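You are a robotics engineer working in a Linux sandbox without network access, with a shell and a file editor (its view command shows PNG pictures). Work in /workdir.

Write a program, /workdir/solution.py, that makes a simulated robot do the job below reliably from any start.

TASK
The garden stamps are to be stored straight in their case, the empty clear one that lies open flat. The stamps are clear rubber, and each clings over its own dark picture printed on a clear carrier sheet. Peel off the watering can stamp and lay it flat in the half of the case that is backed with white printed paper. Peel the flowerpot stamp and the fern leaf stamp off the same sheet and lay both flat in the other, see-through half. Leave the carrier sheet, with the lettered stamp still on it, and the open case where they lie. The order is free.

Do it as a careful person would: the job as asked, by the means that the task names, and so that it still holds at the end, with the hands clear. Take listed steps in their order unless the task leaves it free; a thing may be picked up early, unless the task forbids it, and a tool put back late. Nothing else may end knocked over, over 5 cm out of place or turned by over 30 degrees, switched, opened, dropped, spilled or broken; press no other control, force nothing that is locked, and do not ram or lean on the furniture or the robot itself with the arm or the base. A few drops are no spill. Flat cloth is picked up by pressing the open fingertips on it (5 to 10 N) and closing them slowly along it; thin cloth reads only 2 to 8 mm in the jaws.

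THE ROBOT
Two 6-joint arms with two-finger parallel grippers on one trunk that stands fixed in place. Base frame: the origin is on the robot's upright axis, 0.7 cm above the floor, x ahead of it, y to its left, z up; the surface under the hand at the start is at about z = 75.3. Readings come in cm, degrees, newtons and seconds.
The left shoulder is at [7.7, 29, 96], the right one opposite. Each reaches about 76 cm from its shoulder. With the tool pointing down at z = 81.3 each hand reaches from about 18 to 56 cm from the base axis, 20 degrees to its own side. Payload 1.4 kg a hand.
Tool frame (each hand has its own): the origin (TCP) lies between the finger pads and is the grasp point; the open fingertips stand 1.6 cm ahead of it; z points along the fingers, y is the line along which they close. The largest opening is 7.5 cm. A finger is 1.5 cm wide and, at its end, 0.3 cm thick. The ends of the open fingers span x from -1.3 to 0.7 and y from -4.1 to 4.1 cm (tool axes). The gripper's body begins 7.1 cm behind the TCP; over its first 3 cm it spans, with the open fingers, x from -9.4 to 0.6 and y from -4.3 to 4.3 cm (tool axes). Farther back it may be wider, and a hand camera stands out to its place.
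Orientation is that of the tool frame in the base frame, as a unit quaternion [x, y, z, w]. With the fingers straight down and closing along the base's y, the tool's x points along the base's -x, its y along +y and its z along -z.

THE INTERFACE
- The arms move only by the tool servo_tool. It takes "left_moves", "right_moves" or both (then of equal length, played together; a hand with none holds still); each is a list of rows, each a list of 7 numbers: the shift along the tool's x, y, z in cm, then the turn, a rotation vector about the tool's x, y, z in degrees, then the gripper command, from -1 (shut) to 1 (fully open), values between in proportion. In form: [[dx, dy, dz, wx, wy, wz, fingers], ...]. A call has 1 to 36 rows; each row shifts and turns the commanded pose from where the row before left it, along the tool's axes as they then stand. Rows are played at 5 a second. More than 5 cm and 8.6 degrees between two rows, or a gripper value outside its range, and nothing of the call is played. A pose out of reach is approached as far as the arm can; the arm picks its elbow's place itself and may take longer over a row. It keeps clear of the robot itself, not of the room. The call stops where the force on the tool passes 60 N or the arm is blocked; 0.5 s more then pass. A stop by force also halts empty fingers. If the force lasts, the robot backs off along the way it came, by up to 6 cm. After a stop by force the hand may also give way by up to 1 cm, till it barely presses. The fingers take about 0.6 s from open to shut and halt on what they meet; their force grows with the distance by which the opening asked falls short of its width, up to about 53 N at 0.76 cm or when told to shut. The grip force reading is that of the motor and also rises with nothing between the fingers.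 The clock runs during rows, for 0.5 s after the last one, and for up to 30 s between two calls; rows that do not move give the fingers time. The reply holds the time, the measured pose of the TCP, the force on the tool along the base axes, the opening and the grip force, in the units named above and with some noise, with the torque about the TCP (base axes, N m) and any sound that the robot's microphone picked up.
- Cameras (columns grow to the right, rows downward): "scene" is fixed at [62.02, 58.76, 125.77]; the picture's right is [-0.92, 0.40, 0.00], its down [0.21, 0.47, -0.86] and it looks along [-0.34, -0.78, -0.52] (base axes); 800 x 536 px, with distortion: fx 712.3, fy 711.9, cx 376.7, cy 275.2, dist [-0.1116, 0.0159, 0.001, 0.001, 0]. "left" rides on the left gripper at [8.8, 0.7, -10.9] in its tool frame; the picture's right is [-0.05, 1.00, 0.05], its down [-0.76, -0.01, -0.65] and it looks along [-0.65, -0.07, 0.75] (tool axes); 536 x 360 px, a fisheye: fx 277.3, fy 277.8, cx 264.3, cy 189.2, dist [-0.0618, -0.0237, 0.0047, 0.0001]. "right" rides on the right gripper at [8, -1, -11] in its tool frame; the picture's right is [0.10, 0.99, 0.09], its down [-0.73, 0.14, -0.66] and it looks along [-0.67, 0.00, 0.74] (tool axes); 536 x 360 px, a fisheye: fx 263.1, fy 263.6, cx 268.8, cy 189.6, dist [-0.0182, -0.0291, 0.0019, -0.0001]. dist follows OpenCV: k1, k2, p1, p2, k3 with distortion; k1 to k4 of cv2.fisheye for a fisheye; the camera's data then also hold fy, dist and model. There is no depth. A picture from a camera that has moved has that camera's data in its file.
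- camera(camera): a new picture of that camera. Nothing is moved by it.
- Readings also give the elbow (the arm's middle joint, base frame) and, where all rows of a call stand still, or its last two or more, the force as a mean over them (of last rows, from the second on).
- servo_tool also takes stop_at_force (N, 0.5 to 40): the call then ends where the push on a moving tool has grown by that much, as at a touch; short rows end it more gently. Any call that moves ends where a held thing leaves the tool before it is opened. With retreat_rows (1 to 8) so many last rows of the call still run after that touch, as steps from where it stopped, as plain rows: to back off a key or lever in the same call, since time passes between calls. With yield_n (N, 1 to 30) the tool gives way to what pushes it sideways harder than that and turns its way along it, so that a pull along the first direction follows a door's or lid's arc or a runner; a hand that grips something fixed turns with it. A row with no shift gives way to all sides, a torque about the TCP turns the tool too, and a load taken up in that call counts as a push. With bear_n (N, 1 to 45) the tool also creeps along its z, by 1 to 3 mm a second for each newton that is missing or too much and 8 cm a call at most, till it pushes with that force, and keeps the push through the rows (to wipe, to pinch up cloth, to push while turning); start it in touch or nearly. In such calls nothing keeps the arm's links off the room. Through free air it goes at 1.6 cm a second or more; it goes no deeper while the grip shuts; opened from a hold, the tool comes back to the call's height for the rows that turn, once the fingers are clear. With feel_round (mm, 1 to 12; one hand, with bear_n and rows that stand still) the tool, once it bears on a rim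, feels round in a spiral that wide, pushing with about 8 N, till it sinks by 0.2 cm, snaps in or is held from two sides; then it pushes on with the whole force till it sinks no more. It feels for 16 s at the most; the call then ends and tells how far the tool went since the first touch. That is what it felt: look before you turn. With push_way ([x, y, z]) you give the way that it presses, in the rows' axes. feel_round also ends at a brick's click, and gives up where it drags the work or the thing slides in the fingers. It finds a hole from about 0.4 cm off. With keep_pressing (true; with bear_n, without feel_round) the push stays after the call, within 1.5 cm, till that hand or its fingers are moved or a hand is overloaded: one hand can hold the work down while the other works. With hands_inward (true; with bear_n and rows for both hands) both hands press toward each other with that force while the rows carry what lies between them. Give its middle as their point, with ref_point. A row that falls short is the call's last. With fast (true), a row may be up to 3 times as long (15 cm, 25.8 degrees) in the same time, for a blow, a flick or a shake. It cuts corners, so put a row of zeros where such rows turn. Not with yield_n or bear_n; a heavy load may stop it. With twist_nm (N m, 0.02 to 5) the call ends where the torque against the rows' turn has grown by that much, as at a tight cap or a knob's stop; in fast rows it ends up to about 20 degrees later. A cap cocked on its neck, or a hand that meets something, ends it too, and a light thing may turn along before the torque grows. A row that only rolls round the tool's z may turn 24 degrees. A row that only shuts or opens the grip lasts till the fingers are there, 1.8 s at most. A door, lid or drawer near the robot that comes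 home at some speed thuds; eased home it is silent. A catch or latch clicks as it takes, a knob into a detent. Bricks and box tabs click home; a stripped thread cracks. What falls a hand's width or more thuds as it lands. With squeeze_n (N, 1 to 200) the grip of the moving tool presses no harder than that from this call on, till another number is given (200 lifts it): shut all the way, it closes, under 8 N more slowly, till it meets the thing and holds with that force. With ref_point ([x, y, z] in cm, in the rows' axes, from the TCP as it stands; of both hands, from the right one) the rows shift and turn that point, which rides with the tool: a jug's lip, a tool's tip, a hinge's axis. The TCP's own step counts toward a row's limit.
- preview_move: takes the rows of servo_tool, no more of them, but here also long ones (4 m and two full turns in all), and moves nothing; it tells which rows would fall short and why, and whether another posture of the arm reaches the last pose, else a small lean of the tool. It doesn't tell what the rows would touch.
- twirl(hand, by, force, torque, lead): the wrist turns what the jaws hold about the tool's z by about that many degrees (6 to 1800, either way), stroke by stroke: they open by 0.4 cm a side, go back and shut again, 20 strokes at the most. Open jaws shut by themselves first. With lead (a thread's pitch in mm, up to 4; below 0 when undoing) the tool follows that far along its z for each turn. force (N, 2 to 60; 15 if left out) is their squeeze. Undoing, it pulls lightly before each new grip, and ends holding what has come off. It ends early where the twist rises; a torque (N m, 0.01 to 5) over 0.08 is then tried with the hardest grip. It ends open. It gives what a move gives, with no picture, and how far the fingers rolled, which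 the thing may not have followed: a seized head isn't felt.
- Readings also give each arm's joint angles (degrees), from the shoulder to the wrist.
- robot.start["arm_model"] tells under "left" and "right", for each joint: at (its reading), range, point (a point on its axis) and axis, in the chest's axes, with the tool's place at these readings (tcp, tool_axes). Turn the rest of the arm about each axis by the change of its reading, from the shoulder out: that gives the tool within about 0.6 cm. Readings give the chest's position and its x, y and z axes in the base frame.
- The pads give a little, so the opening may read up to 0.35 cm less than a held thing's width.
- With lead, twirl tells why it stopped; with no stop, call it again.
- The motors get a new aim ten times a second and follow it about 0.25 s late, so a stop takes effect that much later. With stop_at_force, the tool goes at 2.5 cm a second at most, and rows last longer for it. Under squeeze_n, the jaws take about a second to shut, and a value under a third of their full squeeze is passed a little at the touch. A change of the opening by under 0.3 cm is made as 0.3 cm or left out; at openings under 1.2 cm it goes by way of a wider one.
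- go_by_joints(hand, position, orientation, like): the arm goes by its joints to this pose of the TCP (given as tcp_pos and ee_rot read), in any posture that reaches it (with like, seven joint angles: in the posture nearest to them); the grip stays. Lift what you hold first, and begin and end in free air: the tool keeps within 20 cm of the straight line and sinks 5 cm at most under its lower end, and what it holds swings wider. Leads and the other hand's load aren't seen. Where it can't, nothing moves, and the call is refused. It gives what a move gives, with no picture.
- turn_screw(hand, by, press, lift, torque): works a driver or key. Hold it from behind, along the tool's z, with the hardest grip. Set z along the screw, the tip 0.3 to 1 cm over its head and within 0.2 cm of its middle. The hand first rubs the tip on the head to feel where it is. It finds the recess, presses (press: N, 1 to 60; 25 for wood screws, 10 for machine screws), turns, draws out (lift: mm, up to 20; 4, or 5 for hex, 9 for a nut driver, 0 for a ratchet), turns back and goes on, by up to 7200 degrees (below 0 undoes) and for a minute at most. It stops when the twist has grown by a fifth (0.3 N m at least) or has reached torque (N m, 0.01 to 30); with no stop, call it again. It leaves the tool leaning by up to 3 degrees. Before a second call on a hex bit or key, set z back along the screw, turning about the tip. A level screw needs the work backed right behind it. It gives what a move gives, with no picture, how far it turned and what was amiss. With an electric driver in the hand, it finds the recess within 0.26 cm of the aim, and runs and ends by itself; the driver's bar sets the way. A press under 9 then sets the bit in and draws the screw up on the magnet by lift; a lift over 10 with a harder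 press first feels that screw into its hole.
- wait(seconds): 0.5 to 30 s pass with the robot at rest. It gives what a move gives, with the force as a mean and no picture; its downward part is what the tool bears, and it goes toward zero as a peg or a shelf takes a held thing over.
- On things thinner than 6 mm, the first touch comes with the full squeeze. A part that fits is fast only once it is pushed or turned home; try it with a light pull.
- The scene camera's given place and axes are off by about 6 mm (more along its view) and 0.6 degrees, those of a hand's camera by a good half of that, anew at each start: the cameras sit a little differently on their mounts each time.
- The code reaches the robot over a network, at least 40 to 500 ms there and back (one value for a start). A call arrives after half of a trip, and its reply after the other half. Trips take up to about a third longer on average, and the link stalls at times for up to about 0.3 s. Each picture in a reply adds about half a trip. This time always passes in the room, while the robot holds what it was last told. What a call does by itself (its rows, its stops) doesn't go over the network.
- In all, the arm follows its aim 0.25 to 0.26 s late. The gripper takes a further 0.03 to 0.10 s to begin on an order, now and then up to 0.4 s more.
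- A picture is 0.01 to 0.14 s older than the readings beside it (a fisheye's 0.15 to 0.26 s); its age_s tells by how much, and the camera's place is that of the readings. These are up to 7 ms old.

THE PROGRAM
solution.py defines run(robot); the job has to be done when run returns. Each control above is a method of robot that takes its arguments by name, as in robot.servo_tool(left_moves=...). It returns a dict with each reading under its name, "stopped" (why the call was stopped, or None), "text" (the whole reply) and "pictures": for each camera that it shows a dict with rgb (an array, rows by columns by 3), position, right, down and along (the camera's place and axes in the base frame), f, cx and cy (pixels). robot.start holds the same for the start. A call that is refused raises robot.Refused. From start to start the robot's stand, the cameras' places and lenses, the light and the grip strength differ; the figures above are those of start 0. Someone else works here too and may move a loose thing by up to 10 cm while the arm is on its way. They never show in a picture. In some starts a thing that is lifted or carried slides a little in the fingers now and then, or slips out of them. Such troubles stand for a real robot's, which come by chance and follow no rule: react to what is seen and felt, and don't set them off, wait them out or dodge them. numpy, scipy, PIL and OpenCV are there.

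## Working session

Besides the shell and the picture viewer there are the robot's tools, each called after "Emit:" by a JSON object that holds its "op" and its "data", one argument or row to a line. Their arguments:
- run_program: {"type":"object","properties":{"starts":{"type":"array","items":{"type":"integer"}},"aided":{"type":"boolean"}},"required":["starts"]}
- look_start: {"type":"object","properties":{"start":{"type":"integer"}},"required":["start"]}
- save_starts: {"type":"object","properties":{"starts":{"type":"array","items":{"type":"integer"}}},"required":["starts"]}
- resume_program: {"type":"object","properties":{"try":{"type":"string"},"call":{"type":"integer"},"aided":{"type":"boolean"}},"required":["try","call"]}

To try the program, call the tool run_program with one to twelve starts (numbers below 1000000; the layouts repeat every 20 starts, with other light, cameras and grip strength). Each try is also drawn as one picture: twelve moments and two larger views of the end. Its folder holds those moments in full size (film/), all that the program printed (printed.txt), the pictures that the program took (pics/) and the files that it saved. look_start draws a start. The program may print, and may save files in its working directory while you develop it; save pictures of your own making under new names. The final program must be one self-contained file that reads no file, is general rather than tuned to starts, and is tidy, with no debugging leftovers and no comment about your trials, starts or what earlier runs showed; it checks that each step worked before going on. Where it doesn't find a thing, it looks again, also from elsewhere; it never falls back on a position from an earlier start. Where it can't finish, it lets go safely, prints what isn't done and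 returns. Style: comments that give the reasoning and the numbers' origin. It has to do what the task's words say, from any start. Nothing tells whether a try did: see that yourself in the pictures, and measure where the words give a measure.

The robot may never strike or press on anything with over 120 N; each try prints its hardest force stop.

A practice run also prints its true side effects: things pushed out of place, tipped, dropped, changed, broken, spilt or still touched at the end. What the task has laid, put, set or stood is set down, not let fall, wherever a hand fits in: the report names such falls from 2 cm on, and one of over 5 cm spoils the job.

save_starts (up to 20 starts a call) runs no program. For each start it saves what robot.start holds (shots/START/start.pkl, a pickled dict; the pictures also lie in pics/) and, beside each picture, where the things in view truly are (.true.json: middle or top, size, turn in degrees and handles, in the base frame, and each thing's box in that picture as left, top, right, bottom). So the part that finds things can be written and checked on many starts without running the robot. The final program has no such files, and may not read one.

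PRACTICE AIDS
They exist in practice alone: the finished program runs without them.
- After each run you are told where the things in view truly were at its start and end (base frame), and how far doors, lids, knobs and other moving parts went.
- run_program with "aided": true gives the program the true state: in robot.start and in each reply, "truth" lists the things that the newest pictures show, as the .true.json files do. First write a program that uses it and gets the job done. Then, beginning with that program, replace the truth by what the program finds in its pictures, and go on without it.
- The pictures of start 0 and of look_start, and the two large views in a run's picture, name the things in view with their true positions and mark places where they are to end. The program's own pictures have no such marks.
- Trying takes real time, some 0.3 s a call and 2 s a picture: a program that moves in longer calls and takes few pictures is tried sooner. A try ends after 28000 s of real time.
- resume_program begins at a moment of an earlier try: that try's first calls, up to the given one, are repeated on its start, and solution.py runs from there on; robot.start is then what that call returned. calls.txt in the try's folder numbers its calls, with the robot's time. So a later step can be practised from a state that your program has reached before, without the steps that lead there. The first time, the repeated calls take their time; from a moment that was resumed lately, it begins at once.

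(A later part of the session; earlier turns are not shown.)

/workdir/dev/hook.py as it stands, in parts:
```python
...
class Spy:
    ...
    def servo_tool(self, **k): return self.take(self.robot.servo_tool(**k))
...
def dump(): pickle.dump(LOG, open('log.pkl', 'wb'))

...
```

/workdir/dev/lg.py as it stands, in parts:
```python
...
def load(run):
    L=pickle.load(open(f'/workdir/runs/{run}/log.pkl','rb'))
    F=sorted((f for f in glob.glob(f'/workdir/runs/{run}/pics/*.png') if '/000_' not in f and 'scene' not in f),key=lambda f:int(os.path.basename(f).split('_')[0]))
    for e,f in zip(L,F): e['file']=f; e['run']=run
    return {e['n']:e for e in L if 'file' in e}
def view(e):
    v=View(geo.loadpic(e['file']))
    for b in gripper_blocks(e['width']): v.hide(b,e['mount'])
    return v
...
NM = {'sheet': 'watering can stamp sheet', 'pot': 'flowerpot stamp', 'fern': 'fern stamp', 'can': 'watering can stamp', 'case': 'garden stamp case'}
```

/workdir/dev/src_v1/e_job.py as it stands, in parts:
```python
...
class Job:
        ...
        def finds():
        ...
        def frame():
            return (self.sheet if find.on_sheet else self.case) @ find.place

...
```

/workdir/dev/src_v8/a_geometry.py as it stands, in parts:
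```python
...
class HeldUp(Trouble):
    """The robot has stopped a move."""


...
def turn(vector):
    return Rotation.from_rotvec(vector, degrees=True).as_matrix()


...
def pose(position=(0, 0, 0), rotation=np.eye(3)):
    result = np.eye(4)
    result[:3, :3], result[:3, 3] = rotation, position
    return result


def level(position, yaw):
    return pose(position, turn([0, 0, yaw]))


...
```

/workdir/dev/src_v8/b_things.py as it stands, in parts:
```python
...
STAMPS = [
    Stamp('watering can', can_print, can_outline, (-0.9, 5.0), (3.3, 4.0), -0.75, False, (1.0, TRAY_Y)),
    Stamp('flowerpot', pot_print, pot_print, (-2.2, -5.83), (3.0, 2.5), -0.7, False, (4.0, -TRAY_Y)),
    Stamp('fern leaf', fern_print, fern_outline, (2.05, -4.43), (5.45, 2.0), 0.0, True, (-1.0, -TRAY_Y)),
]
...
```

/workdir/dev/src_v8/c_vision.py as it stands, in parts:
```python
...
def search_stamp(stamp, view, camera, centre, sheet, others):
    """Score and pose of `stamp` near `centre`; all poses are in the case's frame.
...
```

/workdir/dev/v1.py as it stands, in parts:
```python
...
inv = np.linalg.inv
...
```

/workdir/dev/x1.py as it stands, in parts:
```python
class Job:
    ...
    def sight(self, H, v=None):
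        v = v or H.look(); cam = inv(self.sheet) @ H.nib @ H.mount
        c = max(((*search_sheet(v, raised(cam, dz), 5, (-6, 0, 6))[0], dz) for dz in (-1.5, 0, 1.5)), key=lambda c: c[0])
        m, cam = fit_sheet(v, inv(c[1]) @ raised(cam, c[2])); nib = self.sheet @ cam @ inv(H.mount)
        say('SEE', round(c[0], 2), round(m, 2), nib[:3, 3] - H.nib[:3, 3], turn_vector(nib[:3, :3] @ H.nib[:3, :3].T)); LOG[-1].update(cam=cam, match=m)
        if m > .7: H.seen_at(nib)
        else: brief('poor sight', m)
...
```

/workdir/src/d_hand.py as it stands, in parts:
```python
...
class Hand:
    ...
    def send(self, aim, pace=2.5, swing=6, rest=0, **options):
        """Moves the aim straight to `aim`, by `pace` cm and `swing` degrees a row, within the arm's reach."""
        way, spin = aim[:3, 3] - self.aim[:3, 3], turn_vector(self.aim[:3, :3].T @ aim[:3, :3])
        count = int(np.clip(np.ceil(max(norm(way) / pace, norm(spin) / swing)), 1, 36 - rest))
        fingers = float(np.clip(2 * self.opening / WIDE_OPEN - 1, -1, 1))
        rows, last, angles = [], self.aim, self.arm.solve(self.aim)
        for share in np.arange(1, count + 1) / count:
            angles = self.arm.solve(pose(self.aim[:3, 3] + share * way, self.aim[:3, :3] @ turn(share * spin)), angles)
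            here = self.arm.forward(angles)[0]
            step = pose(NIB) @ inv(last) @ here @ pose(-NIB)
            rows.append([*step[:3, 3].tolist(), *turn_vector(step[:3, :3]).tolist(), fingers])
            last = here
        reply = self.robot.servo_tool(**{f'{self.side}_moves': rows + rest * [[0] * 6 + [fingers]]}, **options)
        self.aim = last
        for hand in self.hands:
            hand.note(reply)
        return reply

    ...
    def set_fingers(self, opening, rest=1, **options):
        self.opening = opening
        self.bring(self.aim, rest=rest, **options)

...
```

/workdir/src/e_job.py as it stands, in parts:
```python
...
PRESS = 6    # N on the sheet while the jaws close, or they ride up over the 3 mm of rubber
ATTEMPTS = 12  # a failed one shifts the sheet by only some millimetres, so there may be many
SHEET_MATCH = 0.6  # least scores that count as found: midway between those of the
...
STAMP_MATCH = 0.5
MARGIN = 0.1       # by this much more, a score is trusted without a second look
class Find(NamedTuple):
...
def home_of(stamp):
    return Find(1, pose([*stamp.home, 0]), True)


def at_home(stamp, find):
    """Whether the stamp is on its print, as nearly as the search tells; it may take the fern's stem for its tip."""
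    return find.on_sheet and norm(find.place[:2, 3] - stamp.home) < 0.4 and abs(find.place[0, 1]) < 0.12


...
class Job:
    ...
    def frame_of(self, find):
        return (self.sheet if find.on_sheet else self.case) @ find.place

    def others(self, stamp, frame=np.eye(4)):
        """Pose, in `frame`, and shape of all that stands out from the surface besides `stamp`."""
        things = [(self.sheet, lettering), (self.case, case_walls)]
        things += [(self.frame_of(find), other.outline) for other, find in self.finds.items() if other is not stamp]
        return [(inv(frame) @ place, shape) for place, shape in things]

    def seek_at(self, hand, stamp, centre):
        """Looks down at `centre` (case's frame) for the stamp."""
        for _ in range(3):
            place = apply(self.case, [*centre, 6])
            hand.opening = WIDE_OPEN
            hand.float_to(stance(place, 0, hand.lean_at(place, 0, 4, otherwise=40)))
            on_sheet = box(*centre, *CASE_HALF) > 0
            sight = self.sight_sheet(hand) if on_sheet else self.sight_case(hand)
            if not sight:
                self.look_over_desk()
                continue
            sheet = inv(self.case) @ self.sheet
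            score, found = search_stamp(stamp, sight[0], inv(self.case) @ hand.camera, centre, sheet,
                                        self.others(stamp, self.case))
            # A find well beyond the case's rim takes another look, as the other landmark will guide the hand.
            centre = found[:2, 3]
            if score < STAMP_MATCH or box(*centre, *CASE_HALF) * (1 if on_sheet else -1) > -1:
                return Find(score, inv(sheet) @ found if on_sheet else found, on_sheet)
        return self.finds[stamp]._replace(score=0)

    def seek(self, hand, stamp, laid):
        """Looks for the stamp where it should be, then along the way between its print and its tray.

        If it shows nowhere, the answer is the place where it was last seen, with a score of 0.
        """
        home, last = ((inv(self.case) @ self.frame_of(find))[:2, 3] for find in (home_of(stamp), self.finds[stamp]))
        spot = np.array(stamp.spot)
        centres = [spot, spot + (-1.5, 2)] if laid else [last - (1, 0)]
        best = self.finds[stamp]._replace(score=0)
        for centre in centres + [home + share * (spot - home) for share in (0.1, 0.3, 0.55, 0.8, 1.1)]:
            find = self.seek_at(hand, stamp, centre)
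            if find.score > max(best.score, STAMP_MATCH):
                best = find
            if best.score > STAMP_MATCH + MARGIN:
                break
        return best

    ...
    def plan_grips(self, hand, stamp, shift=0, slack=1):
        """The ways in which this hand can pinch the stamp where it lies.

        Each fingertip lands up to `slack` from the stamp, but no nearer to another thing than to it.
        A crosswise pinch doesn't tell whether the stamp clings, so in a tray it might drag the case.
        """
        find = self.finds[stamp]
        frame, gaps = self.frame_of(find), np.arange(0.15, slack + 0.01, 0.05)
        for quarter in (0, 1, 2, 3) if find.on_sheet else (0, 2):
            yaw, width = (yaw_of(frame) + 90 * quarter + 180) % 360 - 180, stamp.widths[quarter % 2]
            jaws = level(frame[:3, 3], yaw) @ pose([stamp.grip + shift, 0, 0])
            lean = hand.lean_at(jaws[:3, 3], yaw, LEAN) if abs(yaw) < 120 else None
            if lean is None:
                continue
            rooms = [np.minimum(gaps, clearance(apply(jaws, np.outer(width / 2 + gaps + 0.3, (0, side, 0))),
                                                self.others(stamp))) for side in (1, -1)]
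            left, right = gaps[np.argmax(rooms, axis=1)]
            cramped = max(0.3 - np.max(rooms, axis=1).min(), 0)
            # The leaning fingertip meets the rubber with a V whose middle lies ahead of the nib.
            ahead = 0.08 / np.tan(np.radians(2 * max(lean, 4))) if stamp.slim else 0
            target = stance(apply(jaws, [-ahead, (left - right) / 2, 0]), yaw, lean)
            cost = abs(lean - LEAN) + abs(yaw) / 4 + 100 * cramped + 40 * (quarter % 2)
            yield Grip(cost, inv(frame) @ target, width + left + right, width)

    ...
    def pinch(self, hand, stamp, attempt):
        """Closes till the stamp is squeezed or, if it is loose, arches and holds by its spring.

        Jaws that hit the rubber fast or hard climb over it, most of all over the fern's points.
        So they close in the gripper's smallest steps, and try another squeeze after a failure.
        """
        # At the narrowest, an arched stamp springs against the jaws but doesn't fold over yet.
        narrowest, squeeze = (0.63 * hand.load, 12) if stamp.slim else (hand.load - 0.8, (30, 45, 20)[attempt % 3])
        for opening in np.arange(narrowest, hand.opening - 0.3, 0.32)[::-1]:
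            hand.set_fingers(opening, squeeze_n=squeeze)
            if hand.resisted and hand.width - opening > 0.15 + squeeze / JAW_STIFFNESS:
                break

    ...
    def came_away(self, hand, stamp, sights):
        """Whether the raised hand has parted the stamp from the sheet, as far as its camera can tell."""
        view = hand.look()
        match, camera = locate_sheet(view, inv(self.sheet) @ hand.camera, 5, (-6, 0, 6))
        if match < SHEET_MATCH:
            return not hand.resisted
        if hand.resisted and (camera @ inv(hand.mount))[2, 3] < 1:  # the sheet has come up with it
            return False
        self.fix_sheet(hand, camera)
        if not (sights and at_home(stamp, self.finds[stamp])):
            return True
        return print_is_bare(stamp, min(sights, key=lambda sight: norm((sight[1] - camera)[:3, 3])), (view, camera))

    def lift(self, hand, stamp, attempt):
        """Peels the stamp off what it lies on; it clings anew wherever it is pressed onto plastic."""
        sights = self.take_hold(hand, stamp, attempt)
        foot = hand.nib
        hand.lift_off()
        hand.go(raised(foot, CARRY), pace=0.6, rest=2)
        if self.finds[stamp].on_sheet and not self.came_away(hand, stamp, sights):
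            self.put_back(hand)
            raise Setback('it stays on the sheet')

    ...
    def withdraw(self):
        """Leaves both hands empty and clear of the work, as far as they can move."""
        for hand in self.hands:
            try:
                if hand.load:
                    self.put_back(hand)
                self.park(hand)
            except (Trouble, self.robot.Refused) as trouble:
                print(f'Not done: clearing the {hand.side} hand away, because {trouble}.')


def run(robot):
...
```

```bash
cd /workdir && cat dev/lg.py dev/hook.py dev/mk.sh && cat dev/x13.py && ls runs | tail -20
```

```text
import sys,glob,pickle,os; sys.path.insert(0,'/workdir/dev')
import geo
for _f in sorted(glob.glob('/workdir/src/*.py')): exec(open(_f).read())
def load(run):
    L=pickle.load(open(f'/workdir/runs/{run}/log.pkl','rb'))
    F=sorted((f for f in glob.glob(f'/workdir/runs/{run}/pics/*.png') if '/000_' not in f and 'scene' not in f),key=lambda f:int(os.path.basename(f).split('_')[0]))
    for e,f in zip(L,F): e['file']=f; e['run']=run
    return {e['n']:e for e in L if 'file' in e}
def view(e):
    v=View(geo.loadpic(e['file']))
    for b in gripper_blocks(e['width']): v.hide(b,e['mount'])
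    return v
def mont(ims,cols,out='/workdir/dev/m.png'):
    ims=[np.uint8(np.clip(i,0,255)) for i in ims]; ims=[np.dstack([i]*3) if i.ndim==2 else i for i in ims]
    ims+=[0*ims[0]]*(-len(ims)%cols)
    cv2.imwrite(out,np.vstack([np.hstack(ims[i:i+cols]) for i in range(0,len(ims),cols)]))
def show(items,cols=3,crop=np.s_[20:280,70:470],scale=1):
    ims=[]
    for r,n in items:
        a=cv2.imread(load(r)[n]['file'])[crop].astype('f4'); a=(a/np.percentile(a,99.5))**.7*255
        ims.append(cv2.resize(a,None,fx=scale,fy=scale,interpolation=cv2.INTER_CUBIC if scale>1 else cv2.INTER_AREA))
    mont(ims,cols)
NM = {'sheet': 'watering can stamp sheet', 'pot': 'flowerpot stamp', 'fern': 'fern stamp', 'can': 'watering can stamp', 'case': 'garden stamp case'}

# ---- dev logging
import pickle, traceback
np.set_printoptions(precision=2, suppress=True, linewidth=220)
_f, _g, LOG, TRUTH, NCALL = open('say.txt', 'w'), open('brief.txt', 'w'), [], {}, [0]
NM = {'sheet': 'watering can stamp sheet', 'pot': 'flowerpot stamp', 'fern': 'fern stamp', 'can': 'watering can stamp', 'case': 'garden stamp case'}
def say(*a): print(*a, file=_f, flush=True)
def brief(*a): print(NCALL[0], *a, file=_g, flush=True); say('##', *a)
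def fmt(v, p=1): return ','.join(f'{x:.{p}f}' for x in v)
def angles_of(R):
    a = Rotation.from_matrix(R @ np.diag([-1., 1, -1])).as_euler('ZXY', degrees=True); return np.array([a[0], -a[2], a[1]])
FIRST = {}
def state(name):
    if NM[name] not in TRUTH: return ''
    t, sh = TRUTH[NM[name]], TRUTH[NM['sheet']]; s0 = FIRST[NM['sheet']]; z0 = s0['centre'][2]
    c = turn([0, 0, -sh['yaw']]) @ (np.array(t['centre']) - sh['centre'])
    return f"{name}({fmt(c[:2])}) y{t['yaw']-sh['yaw']:.0f} t{t['tilt']} z{t['foot_top_z'][0]-z0:.1f}-{t['foot_top_z'][1]-z0:.1f} sh{fmt(np.array(sh['centre'])-s0['centre'])}/{fmt((np.array(TRUTH[NM['case']]['centre'])-FIRST[NM['case']]['centre'])[:2])}"
class Spy:
    subject = 'fern'
    def __init__(self, robot):
        self.robot, self.start, self.Refused = robot, robot.start, robot.Refused; Spy.job = None; self.take(robot.start); FIRST.update(TRUTH); NCALL[0] = 0
    def take(self, r):
        NCALL[0] += 1
        for t in r.get('truth') or []: TRUTH[t['name']] = t
        return r
    def camera(self, **k): return self.take(self.robot.camera(**k))
    def servo_tool(self, **k): return self.take(self.robot.servo_tool(**k))
    def wait(self, **k): return self.take(self.robot.wait(**k))
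_send, _look = Hand.send, Hand.look
def send(self, *a, **k):
    r = _send(self, *a, **k); s = self.side
    who = [f.name for f in traceback.extract_stack()[:-1] if f.name not in ('go', 'nudge', 'set_fingers', 'g', 'bring', 'float_to')][-1]
    extra = [l[:110] for l in r['text'].split('\n') if not l.startswith(('t:', 'left_', 'right_', 'chest', 'stops so far')) and 'allow a turn' not in l]
    self.line = f"{fmt(self.nib[:3,3],2)} a{fmt(angles_of(self.nib[:3,:3]))} e{fmt(self.read[:3,3]-self.aim[:3,3])} F{fmt(r[s+'_force'],0)} w{self.width},{r[s+'_grip_force']:.0f} {state(Spy.subject)}"
    say(NCALL[0], s[0], who, self.line, *extra)
    if any('held thing' not in e for e in extra): brief('!!', *extra)
    elif extra and who not in ('work_loose', 'lift', 'pinch'): word(f'LEFT@{NCALL[0]}:{who}')
    return r
def look(self):
    v = _look(self); who = [f.name for f in traceback.extract_stack()[:-1]][-3:]
    LOG.append(dict(n=NCALL[0], side=self.side, who=who, subject=Spy.subject, nib=self.nib, mount=self.mount, width=self.width, truth=dict(TRUTH), sheet=np.copy(Spy.job.sheet), case=np.copy(Spy.job.case)))
    return v
Hand.send, Hand.look = send, look
def dump(): pickle.dump(LOG, open('log.pkl', 'wb'))

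SHORT = {'fern leaf': 'fern', 'flowerpot': 'pot', 'watering can': 'can'}
CALLS = []
def word(*a): print(*a, end=' ', file=_g, flush=True); say('##', *a)
def wrap(owner, name, after, before=None):
    G = globals(); f = getattr(owner, name) if owner else G[name]
    def g(*a, **k):
        if before: before(*a)
        n = NCALL[0]; r = f(*a, **k); after(r, NCALL[0] - n, *a); return r
    if owner: setattr(owner, name, g)
    else: G[name] = g
def _begin(job, stamp): Spy.job = job; Spy.subject = SHORT[stamp.name]; word(f'\n{NCALL[0]} {Spy.subject}:')
def _found(r, n, stamp, view, cam, centre, sheet, others):
    p = inv(sheet) @ r[1]; on = r[1][0, 3] > 9; q = p if on else r[1]
    word(f"{'S' if on else 'C'}@{NCALL[0]} {r[0]:.2f}({fmt(q[:2,3])},{yaw_of(q):.0f})" if r[0] > .48 else '.'); say('   truth', state(Spy.subject))
    CALLS.append(dict(kind='C', name=stamp.name, views=[(view.n, cam)], args=(centre, [(f, s.__name__) for f, s in others]), result=r, truth=dict(TRUTH)))
def _fit(r, n, view, *a):
    say('FIT', round(r[0], 2))
    if view.fisheye: LOG[-1].update(cam=r[1], match=r[0])
    if r[0] < .7 and not {'target', 'sight_case'} & {f.name for f in traceback.extract_stack()}: word(f'fit{r[0]:.2f}')
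def _case(r, n, view, cam, reach, yaws):
    say('CASE', round(r[0], 2), r[1][:2, 3])
    if r[0] < .58 and reach < 30: word(f'case{r[0]:.2f}')
wrap(Hand, 'look', lambda r, n, h: setattr(r, 'n', NCALL[0]))
wrap(Job, 'store', lambda r, n, *a: word('DONE', state(Spy.subject).split()[-1] if TRUTH else ''), _begin)
wrap(None, 'fit_fingers', lambda r, n, *a: word(f'cal{r[0]:.2f}'))
wrap(None, 'fit_sheet', _fit); wrap(None, 'search_case', _case)
wrap(None, 'search_stamp', _found)
wrap(Job, 'seek', lambda r, n, j, h, st, *a: in_its_tray(st, r) or word('TRUE', *state(Spy.subject).split()[:3]))
wrap(Job, 'stand_on', lambda r, n, j, h, *a: word(f'| {h.side[0]}{angles_of(h.nib[:3,:3])[1]:.0f} n{n} x{h.miss[0]:.2f}'))
wrap(Job, 'pinch', lambda r, n, j, h, *a: n and word(f'w{h.width}@{NCALL[0]}'))
wrap(Job, 'work_loose', lambda r, n, j, h, *a: h.resisted and word('HELD'))
wrap(Job, 'came_away', lambda r, n, j, h, *a: r or word('STAYED'))
_strokes = peeling_strokes
def peeling_strokes(*a):
    k = 0
    try:
        for k, aim in enumerate(_strokes(*a)): yield aim
    finally: word(f's{k}')
wrap(Hand, 'touch_down', lambda r, n, h, *a: setattr(h, 'miss', r))
wrap(None, 'print_is_bare', lambda r, n, *a: word('bare' if r else 'COVERED', *state(Spy.subject).split()[3:4]))
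_run = run
def run(robot):
    robot = Spy(robot)
    try: _run(robot)
    finally: dump(); pickle.dump(CALLS, open('found.pkl', 'wb'))
    if TRUTH:
        robot.camera(camera='scene'); word('\nEND', *[' '.join(state(n).split()[2:4]) for n in SHORT.values()], 'case', fmt(np.array(TRUTH[NM['case']]['centre']) - FIRST[NM['case']]['centre']))
    word('\n')
wrap(Hand, 'float_to', lambda r, n, h, *a: n > 1 and word(f'LAG{n}@{NCALL[0]}'))
cd /workdir; cat src/*.py dev/hook.py $@ > solution.py; python3 -m py_compile solution.py && python3 -m pyflakes solution.py 2>/dev/null | head
# fern episodes: what to do at the moment the grip force drops. V re-press, W open+re-press, X let go and pick afresh
def zr(): return np.array(TRUTH[NM['fern']]['foot_top_z']) - FIRST[NM['sheet']]['centre'][2]
def rel():
    t, sh = TRUTH[NM['fern']], TRUTH[NM['sheet']]
    c = turn([0, 0, -sh['yaw']]) @ (np.array(t['centre']) - sh['centre'])
    return level([c[0], c[1], 0], t['yaw'] - sh['yaw'])
MODE, MARK = ['V'], []
def work_loose(self, hand, stamp, attempt):
    foot = hand.read
    for k, aim in enumerate(peeling_strokes(hand.arm, stamp, foot, 0)):
        hand.send(aim, pace=0.4, swing=1.5, rest=7)
        if not hand.resisted: break
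    MARK.append(f's{k}^{zr()[1]:.1f}')
    if hand.resisted: return
    if MODE[0] == 'X':
        self.let_go(hand); raise Setback('x')
    if MODE[0] == 'W':
        hand.opening = hand.load + 1; hand.bring(hand.read, pace=0.4, swing=1.5, rest=2)
        hand.bring(hand.arm.straining(foot, (0, 0, -PRESS)), pace=0.4, swing=1.5)
    else:
        hand.bring(hand.arm.straining(foot, (0, 0, -PRESS / 2)), pace=0.4, swing=1.5)
    self.pinch(hand, stamp, attempt)
    if hand.resisted: MARK.append(f'h{hand.width:.1f}')
Job.work_loose = work_loose
_stand = Job.stand_on
def stand_on(self, *a):
    MARK.append('_'); return _stand(self, *a)
Job.stand_on = stand_on
def _run(robot):
    global word
    job = Job(robot); st = STAMPS[2]; _begin(job, st); out = word
    word = lambda *a: say('##', *a)
    job.look_over_desk()
    names = list('VWX') * 3; k = int(abs(FIRST[NM['sheet']]['centre'][1]) * 10) % 3
    try:
      for MODE[0] in names[k:] + names[:k]:
        out('\n ' + MODE[0]); s0 = np.array(TRUTH[NM['sheet']]['centre'])
        for attempt in range(5):
            job.finds[st] = Find(1, rel(), True); h = job.choose_hand(st); before = rel(); MARK.clear(); ok = False
            try:
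                job.take_hold(h, st, min(attempt, 1)); foot = h.nib
                back = home_of(st).place @ inv(job.frame_of(job.finds[st])) @ foot; back = stance([*back[:2, 3], 0], yaw_of(back), 0)
                h.lift_off(); h.go(raised(foot, CARRY), pace=0.6, rest=2); job.sight_sheet(h); ok = zr()[0] > .6
                if not ok: job.put_back(h) if zr()[1] > 1 else h.set_fingers(7, squeeze_n=200); h.load = None
            except Setback: pass
            if ok: out(''.join(MARK) + '+'); break
            job.sight_sheet(h); d = inv(before) @ rel()
            out(''.join(MARK) + f'({d[0,3]:.1f},{d[1,3]:.1f},{yaw_of(d):.0f})' + ('z' if zr()[1] > .6 else ''))
        out(f"l{angles_of(h.nib[:3,:3])[1]:.0f} sh{fmt((np.array(TRUTH[NM['sheet']]['centre']) - s0)[:2])}")
        if ok:
            t = job.sheet @ back; back = stance(back[:3, 3], yaw_of(back), h.lean_at(t[:3, 3], yaw_of(t), LEAN, 46)); h.go(raised(job.sheet @ back, CARRY), swing=3, pace=.6)
            h.touch_down(lambda: job.sheet @ back); f = h.nib; job.let_go(h)
            h.set_fingers(0.6, rest=3); h.touch_down(lambda: raised(f, .3)); h.lift_off(); h.nudge([0, 0, 4]); job.sight_sheet(h)
    except Trouble as t: out('TROUBLE', t)
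    word = out
039_start129
039_start145
040_start130
040_start131
040_start133
040_start136
040_start137
040_start140
040_start142
040_start144
040_start146
040_start148
041_start140
041_start144
042_start124
042_start126
042_start140
042_start144
042_start57
042_start9
```

```bash
cd /workdir && cat dev/t42.py dev/retries.py; df -h /workdir | tail -1
```

```text
import re, glob, sys, numpy as np, collections
tot = collections.defaultdict(list); big = []
for d in sorted(glob.glob('runs/042_*')):
    last, seg = None, None
    for l in open(d + '/say.txt'):
        m = re.match(r'(\d+) (\w) (\w+) .* sh([-\d.]+),([-\d.]+),', l)
        if not m: continue
        n, who, p = int(m[1]), m[3], np.array([float(m[4]), float(m[5])])
        if seg is None or seg[0] != who:
            if seg:
                dp = last - seg[2]; tot[seg[0]].append(dp)
                if np.hypot(*dp) > .65: big.append(f'{d[14:]}@{seg[1]}-{n-1} {seg[0]} {dp.round(1)}')
            seg = (who, n, last if last is not None else p)
        last = p
for k, v in tot.items():
    v = np.array(v)
    if abs(v).sum() > 1: print(k, len(v), 'sum', v.sum(0).round(1), 'rms', np.sqrt((v ** 2).mean(0)).round(2))
print('; '.join(big))
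"""Counts the descents of the hands onto the sheet from the poses of the pictures taken."""
import glob, json, sys, os, numpy as np
for d in sorted(sum((glob.glob(f'runs/{p}*') for p in sys.argv[1:]), [])):
    rows = []
    for f in sorted(glob.glob(d + '/pics/*.json'), key=lambda f: int(os.path.basename(f).split('_')[0])):
        n, cam = os.path.basename(f)[:-5].split('_')
        if int(n) == 0: continue
        j = json.load(open(f))
        if cam == 'scene': rows.append((cam, None)); continue
        A = np.array([j['right'], j['down'], j['along']]).T
        rows.append((cam, np.array(j['position']) + A @ [0, -2.0, 14.8]))
    tips = [(c, p) for c, p in rows if p is not None]
    z0 = min(p[2] for c, p in tips)
    out, low = [], False
    for c, p in tips:
        zc = min(q[2] for k, q in tips if k == c)
        if p[2] < zc + 1.6 and not low: out.append(f'{c[0]}({p[0]:.0f},{p[1]:.0f})'); low = True
        elif p[2] > zc + 5.6:
            if out and out[-1] != '|': out.append('|')
            low = False
        elif p[2] > zc + 2.4: low = False
    print(d[5:], 'scene', sum(c == 'scene' for c, _ in rows), ' '.join(out))
/dev/vda        252G  7.1G   75G   9% /
```

```bash
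cd /workdir && cat > dev/t43.py <<'E'
import sys; exec(open('/workdir/dev/lg.py').read())
from multiprocessing import Pool
cv2.setNumThreads(1)
ST=dict(zip(('can','pot','fern'),STAMPS))
def rel(T,n):
    t,sh=T[NM[n]],T[NM['sheet']]
    c=turn([0,0,-sh['yaw']])@(np.array(t['centre'])-sh['centre'])
    p=level([c[0],c[1],0],t['yaw']-sh['yaw'])
    return p@pose([-.6,0,0]) if n=='can' else p, np.array(t['foot_top_z'])-sh['centre'][2]
def one(run):
    out=[]
    try: L=load(run)
    except Exception as e: return out
    E=list(L.values())
    for i,e in enumerate(E):
        if not e['truth'] or 'cam' not in e or e['match']<.6: continue
        w=' '.join(e['who'])
        if not ('came_away' in w or (run.startswith('042') and 'sight_sheet' in w and 'target' in ' '.join(E[i-1]['who']) and e['width']<5.6 and e['width']>1)): continue
        n=e['subject']; st=ST[n]
        before,_=rel(E[i-1]['truth'],n); now,z=rel(e['truth'],n)
        sheet=inv(e['case'])@e['sheet']; sheet[2,3]=0
        others=[(sheet,lettering),(np.eye(4),case_walls)]+[(sheet@rel(e['truth'],m)[0],ST[m].outline) for m in ST if m!=n]
        place=sheet@before
        s,f=search_stamp(st,view(e),sheet@e['cam'],place[:2,3],sheet,others)
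        nib=e['cam']@inv(e['mount'])
        out.append((run,e['n'],n,z[0]>.5,round(s,2),round(norm((f-place)[:2,3]),1),round(norm((f-sheet@now)[:2,3]),1),round(np.degrees(np.arccos(-nib[2,2]))),not at_home(st,Find(1,before,True))))
    return out
runs=[os.path.basename(d) for p in ('031','033','036','037','041','042') for d in sorted(glob.glob(f'/workdir/runs/{p}_*'))]
with Pool(os.cpu_count()) as P: R=sum(P.map(one,runs),[])
pickle.dump(R,open('/workdir/dev/t43.pkl','wb'))
for n in ST:
    for held in (True,False):
        r=[x for x in R if x[2]==n and x[3]==held]
        print(n,'held' if held else 'left',len(r),'>.5:',sum(x[4]>.5 for x in r),'>.5&near:',sum(x[4]>.5 and x[5]<2 for x in r),'>.4&near:',sum(x[4]>.4 and x[5]<2 for x in r))
        if not held: print('   ',[(x[4],float(x[5]),float(x[6]),x[7],'off' if x[8] else '') for x in r][:40])
        else: print('   ',sorted([(x[4],float(x[5]),x[7]) for x in r])[-6:])
E
nproc; time OMP_NUM_THREADS=1 python3 dev/t43.py
```

```text
2
can held 28 >.5: 0 >.5&near: 0 >.4&near: 0
    [(np.float64(0.41), 5.0, 13), (np.float64(0.42), 2.2, 20), (0.42, 3.6, 14), (0.42, 3.9, 21), (0.42, 4.1, 21), (np.float64(0.43), 2.2, 14)]
can left 2 >.5: 0 >.5&near: 0 >.4&near: 0
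    [(0.39, 4.2, 3.9, 18, 'off'), (0.37, 3.8, 3.9, 17, 'off')]
pot held 29 >.5: 1 >.5&near: 1 >.4&near: 2
    [(np.float64(0.41), 3.0, 11), (np.float64(0.41), 4.4, 14), (np.float64(0.42), 2.9, 25), (np.float64(0.42), 4.4, 19), (np.float64(0.45), 1.8, 21), (np.float64(0.52), 0.4, 18)]
pot left 15 >.5: 9 >.5&near: 9 >.4&near: 12
    [(np.float64(0.84), 0.7, 0.2, 29, ''), (np.float64(0.81), 0.8, 0.2, 26, ''), (np.float64(0.68), 0.9, 0.1, 26, 'off'), (np.float64(0.56), 0.3, 0.3, 23, 'off'), (np.float64(0.71), 0.2, 0.2, 29, 'off'), (np.float64(0.69), 0.1, 0.1, 25, 'off'), (np.float64(0.69), 0.1, 0.0, 25, 'off'), (np.float64(0.64), 0.9, 0.2, 29, 'off'), (np.float64(0.41), 6.0, 5.9, 27, 'off'), (np.float64(0.48), 1.4, 1.3, 28, 'off'), (0.35, 3.3, 3.4, 26, 'off'), (0.49, 1.5, 1.5, 28, 'off'), (np.float64(0.36), 5.5, 5.7, 13, 'off'), (np.float64(0.69), 0.2, 0.2, 27, ''), (np.float64(0.46), 0.4, 0.4, 12, 'off')]
fern held 63 >.5: 3 >.5&near: 1 >.4&near: 1
    [(np.float64(0.46), 3.4, 31), (np.float64(0.47), 3.5, 25), (np.float64(0.48), 3.4, 28), (np.float64(0.52), 1.2, 17), (np.float64(0.52), 2.7, 20), (np.float64(0.52), 3.2, 40)]
fern left 58 >.5: 51 >.5&near: 49 >.4&near: 50
    [(np.float64(0.78), 0.1, 0.1, 39, ''), (np.float64(0.8), 0.2, 0.2, 40, ''), (np.float64(0.83), 0.1, 0.2, 41, ''), (np.float64(0.41), 5.1, 5.0, 23, 'off'), (np.float64(0.81), 0.2, 0.2, 35, ''), (np.float64(0.82), 1.7, 0.3, 36, ''), (np.float64(0.36), 4.6, 4.6, 31, 'off'), (np.float64(0.68), 0.0, 0.1, 46, ''), (np.float64(0.21), 6.0, 6.3, 14, 'off'), (np.float64(0.79), 0.2, 0.1, 27, 'off'), (np.float64(0.85), 0.1, 0.1, 36, 'off'), (np.float64(0.8), 0.1, 0.2, 31, 'off'), (np.float64(0.69), 0.0, 0.1, 30, 'off'), (np.float64(0.8), 0.6, 0.1, 30, 'off'), (np.float64(0.76), 0.1, 0.1, 30, 'off'), (np.float64(0.81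), 0.1, 0.1, 32, 'off'), (np.float64(0.78), 0.1, 0.1, 29, 'off'), (np.float64(0.73), 0.1, 0.1, 31, 'off'), (np.float64(0.81), 0.1, 0.1, 30, 'off'), (np.float64(0.84), 0.1, 0.1, 31, 'off'), (np.float64(0.76), 0.1, 0.1, 31, 'off'), (np.float64(0.68), 0.2, 0.2, 33, 'off'), (np.float64(0.71), 0.1, 0.1, 31, 'off'), (np.float64(0.81), 0.1, 0.1, 31, 'off'), (np.float64(0.73), 0.1, 0.1, 32, 'off'), (np.float64(0.84), 0.1, 0.1, 34, 'off'), (np.float64(0.71), 0.1, 0.1, 37, 'off'), (np.float64(0.76), 0.9, 0.2, 40, 'off'), (np.float64(0.75), 0.8, 0.1, 40, 'off'), (np.float64(0.41), 5.9, 6.1, 26, 'off'), (np.float64(0.38), 0.8, 1.5, 23, 'off'), (np.float64(0.48), 5.8, 6.2, 26, 'off'), (np.float64(0.78), 0.1, 0.1, 27, 'off'), (np.float64(0.74), 0.6, 0.0, 39, 'off'), (np.float64(0.73), 2.4, 0.1, 32, 'off'), (np.float64(0.75), 1.3, 0.2, 32, 'off'), (np.float64(0.86), 0.1, 0.1, 41, ''), (np.float64(0.78), 0.7, 0.1, 34, 'off'), (np.float64(0.82), 0.7, 0.1, 26, 'off'), (np.float64(0.62), 2.1, 0.1, 29, 'off')]
real	5m4.812s
user	9m24.472s
sys	0m0.410s
```

```bash
cd /workdir && python3 - <<'E'
import re
def sub(path, old, new):
    s = open(path).read(); assert s.count(old) == 1, (path, old); open(path, 'w').write(s.replace(old, new))
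J, H, G = 'src/e_job.py', 'src/d_hand.py', 'src/a_geometry.py'
sub(G, '"""The robot has stopped a move."""', '"""The robot has stopped or refused a move."""')
sub(H, """        reply = self.robot.servo_tool(**{f'{self.side}_moves': rows + rest * [[0] * 6 + [fingers]]}, **options)
""", """        try:
            reply = self.robot.servo_tool(**{f'{self.side}_moves': rows + rest * [[0] * 6 + [fingers]]}, **options)
        except self.robot.Refused as refusal:
            raise HeldUp(f'a move of the {self.side} arm is refused ({refusal})') from refusal
""")
sub(J, "except (Trouble, self.robot.Refused) as trouble:", "except Trouble as trouble:")
sub(J, "ATTEMPTS = 12 ", "ATTEMPTS = 16 ")
sub(J, """            hand.set_fingers(opening, squeeze_n=squeeze)
""", """            # A stop takes the press off; put on again at full pace, it would drag the sheet.
            hand.set_fingers(opening, squeeze_n=squeeze, pace=0.3, swing=1.5)
""")
sub(J, """    def others(self, stamp, frame=np.eye(4)):
""", """    def centre_of(self, find):
        \"\"\"Its x and y in the case's frame.\"\"\"
        return (inv(self.case) @ self.frame_of(find))[:2, 3]

    def others(self, stamp, frame=np.eye(4)):
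""")
sub(J, """    def seek_at(self, hand, stamp, centre):
""", """    def search_view(self, hand, view, stamp, centre):
        to_case = inv(self.case)
        return search_stamp(stamp, view, to_case @ hand.camera, centre, to_case @ self.sheet,
                            self.others(stamp, self.case))

    def seek_at(self, hand, stamp, centre):
""")
sub(J, """            sheet = inv(self.case) @ self.sheet
            score, found = search_stamp(stamp, sight[0], inv(self.case) @ hand.camera, centre, sheet,
                                        self.others(stamp, self.case))
""", """            score, found = self.search_view(hand, sight[0], stamp, centre)
""")
sub(J, "return Find(score, inv(sheet) @ found if on_sheet else found, on_sheet)",
       "return Find(score, inv(self.sheet) @ self.case @ found if on_sheet else found, on_sheet)")
sub(J, """        home, last = ((inv(self.case) @ self.frame_of(find))[:2, 3] for find in (home_of(stamp), self.finds[stamp]))
        spot = np.array(stamp.spot)
""", """        home, last, spot = self.centre_of(home_of(stamp)), self.centre_of(self.finds[stamp]), np.array(stamp.spot)
""")
sub(J, """        if not (sights and at_home(stamp, self.finds[stamp])):
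            return True
""", """        find = self.finds[stamp]
        if not (sights and at_home(stamp, find)):  # with no print to tell by, it is gone unless it shows plainly
            return self.search_view(hand, view, stamp, self.centre_of(find))[0] < STAMP_MATCH + MARGIN
""")
sub(J, '"""Peels the stamp off what it lies on; it clings anew wherever it is pressed onto plastic."""',
       '"""Peels the stamp off what it lies on; it clings anew wherever it comes to lie flat on plastic."""')
E
cat src/*.py > solution.py && python3 -m py_compile solution.py && python3 -m pyflakes solution.py; awk 'length>120' solution.py; wc -l solution.py; mkdir -p dev/src_v9 && cp src/*.py dev/src_v9/
```

```text
1207 solution.py
python3.13: No module named pyflakes
```

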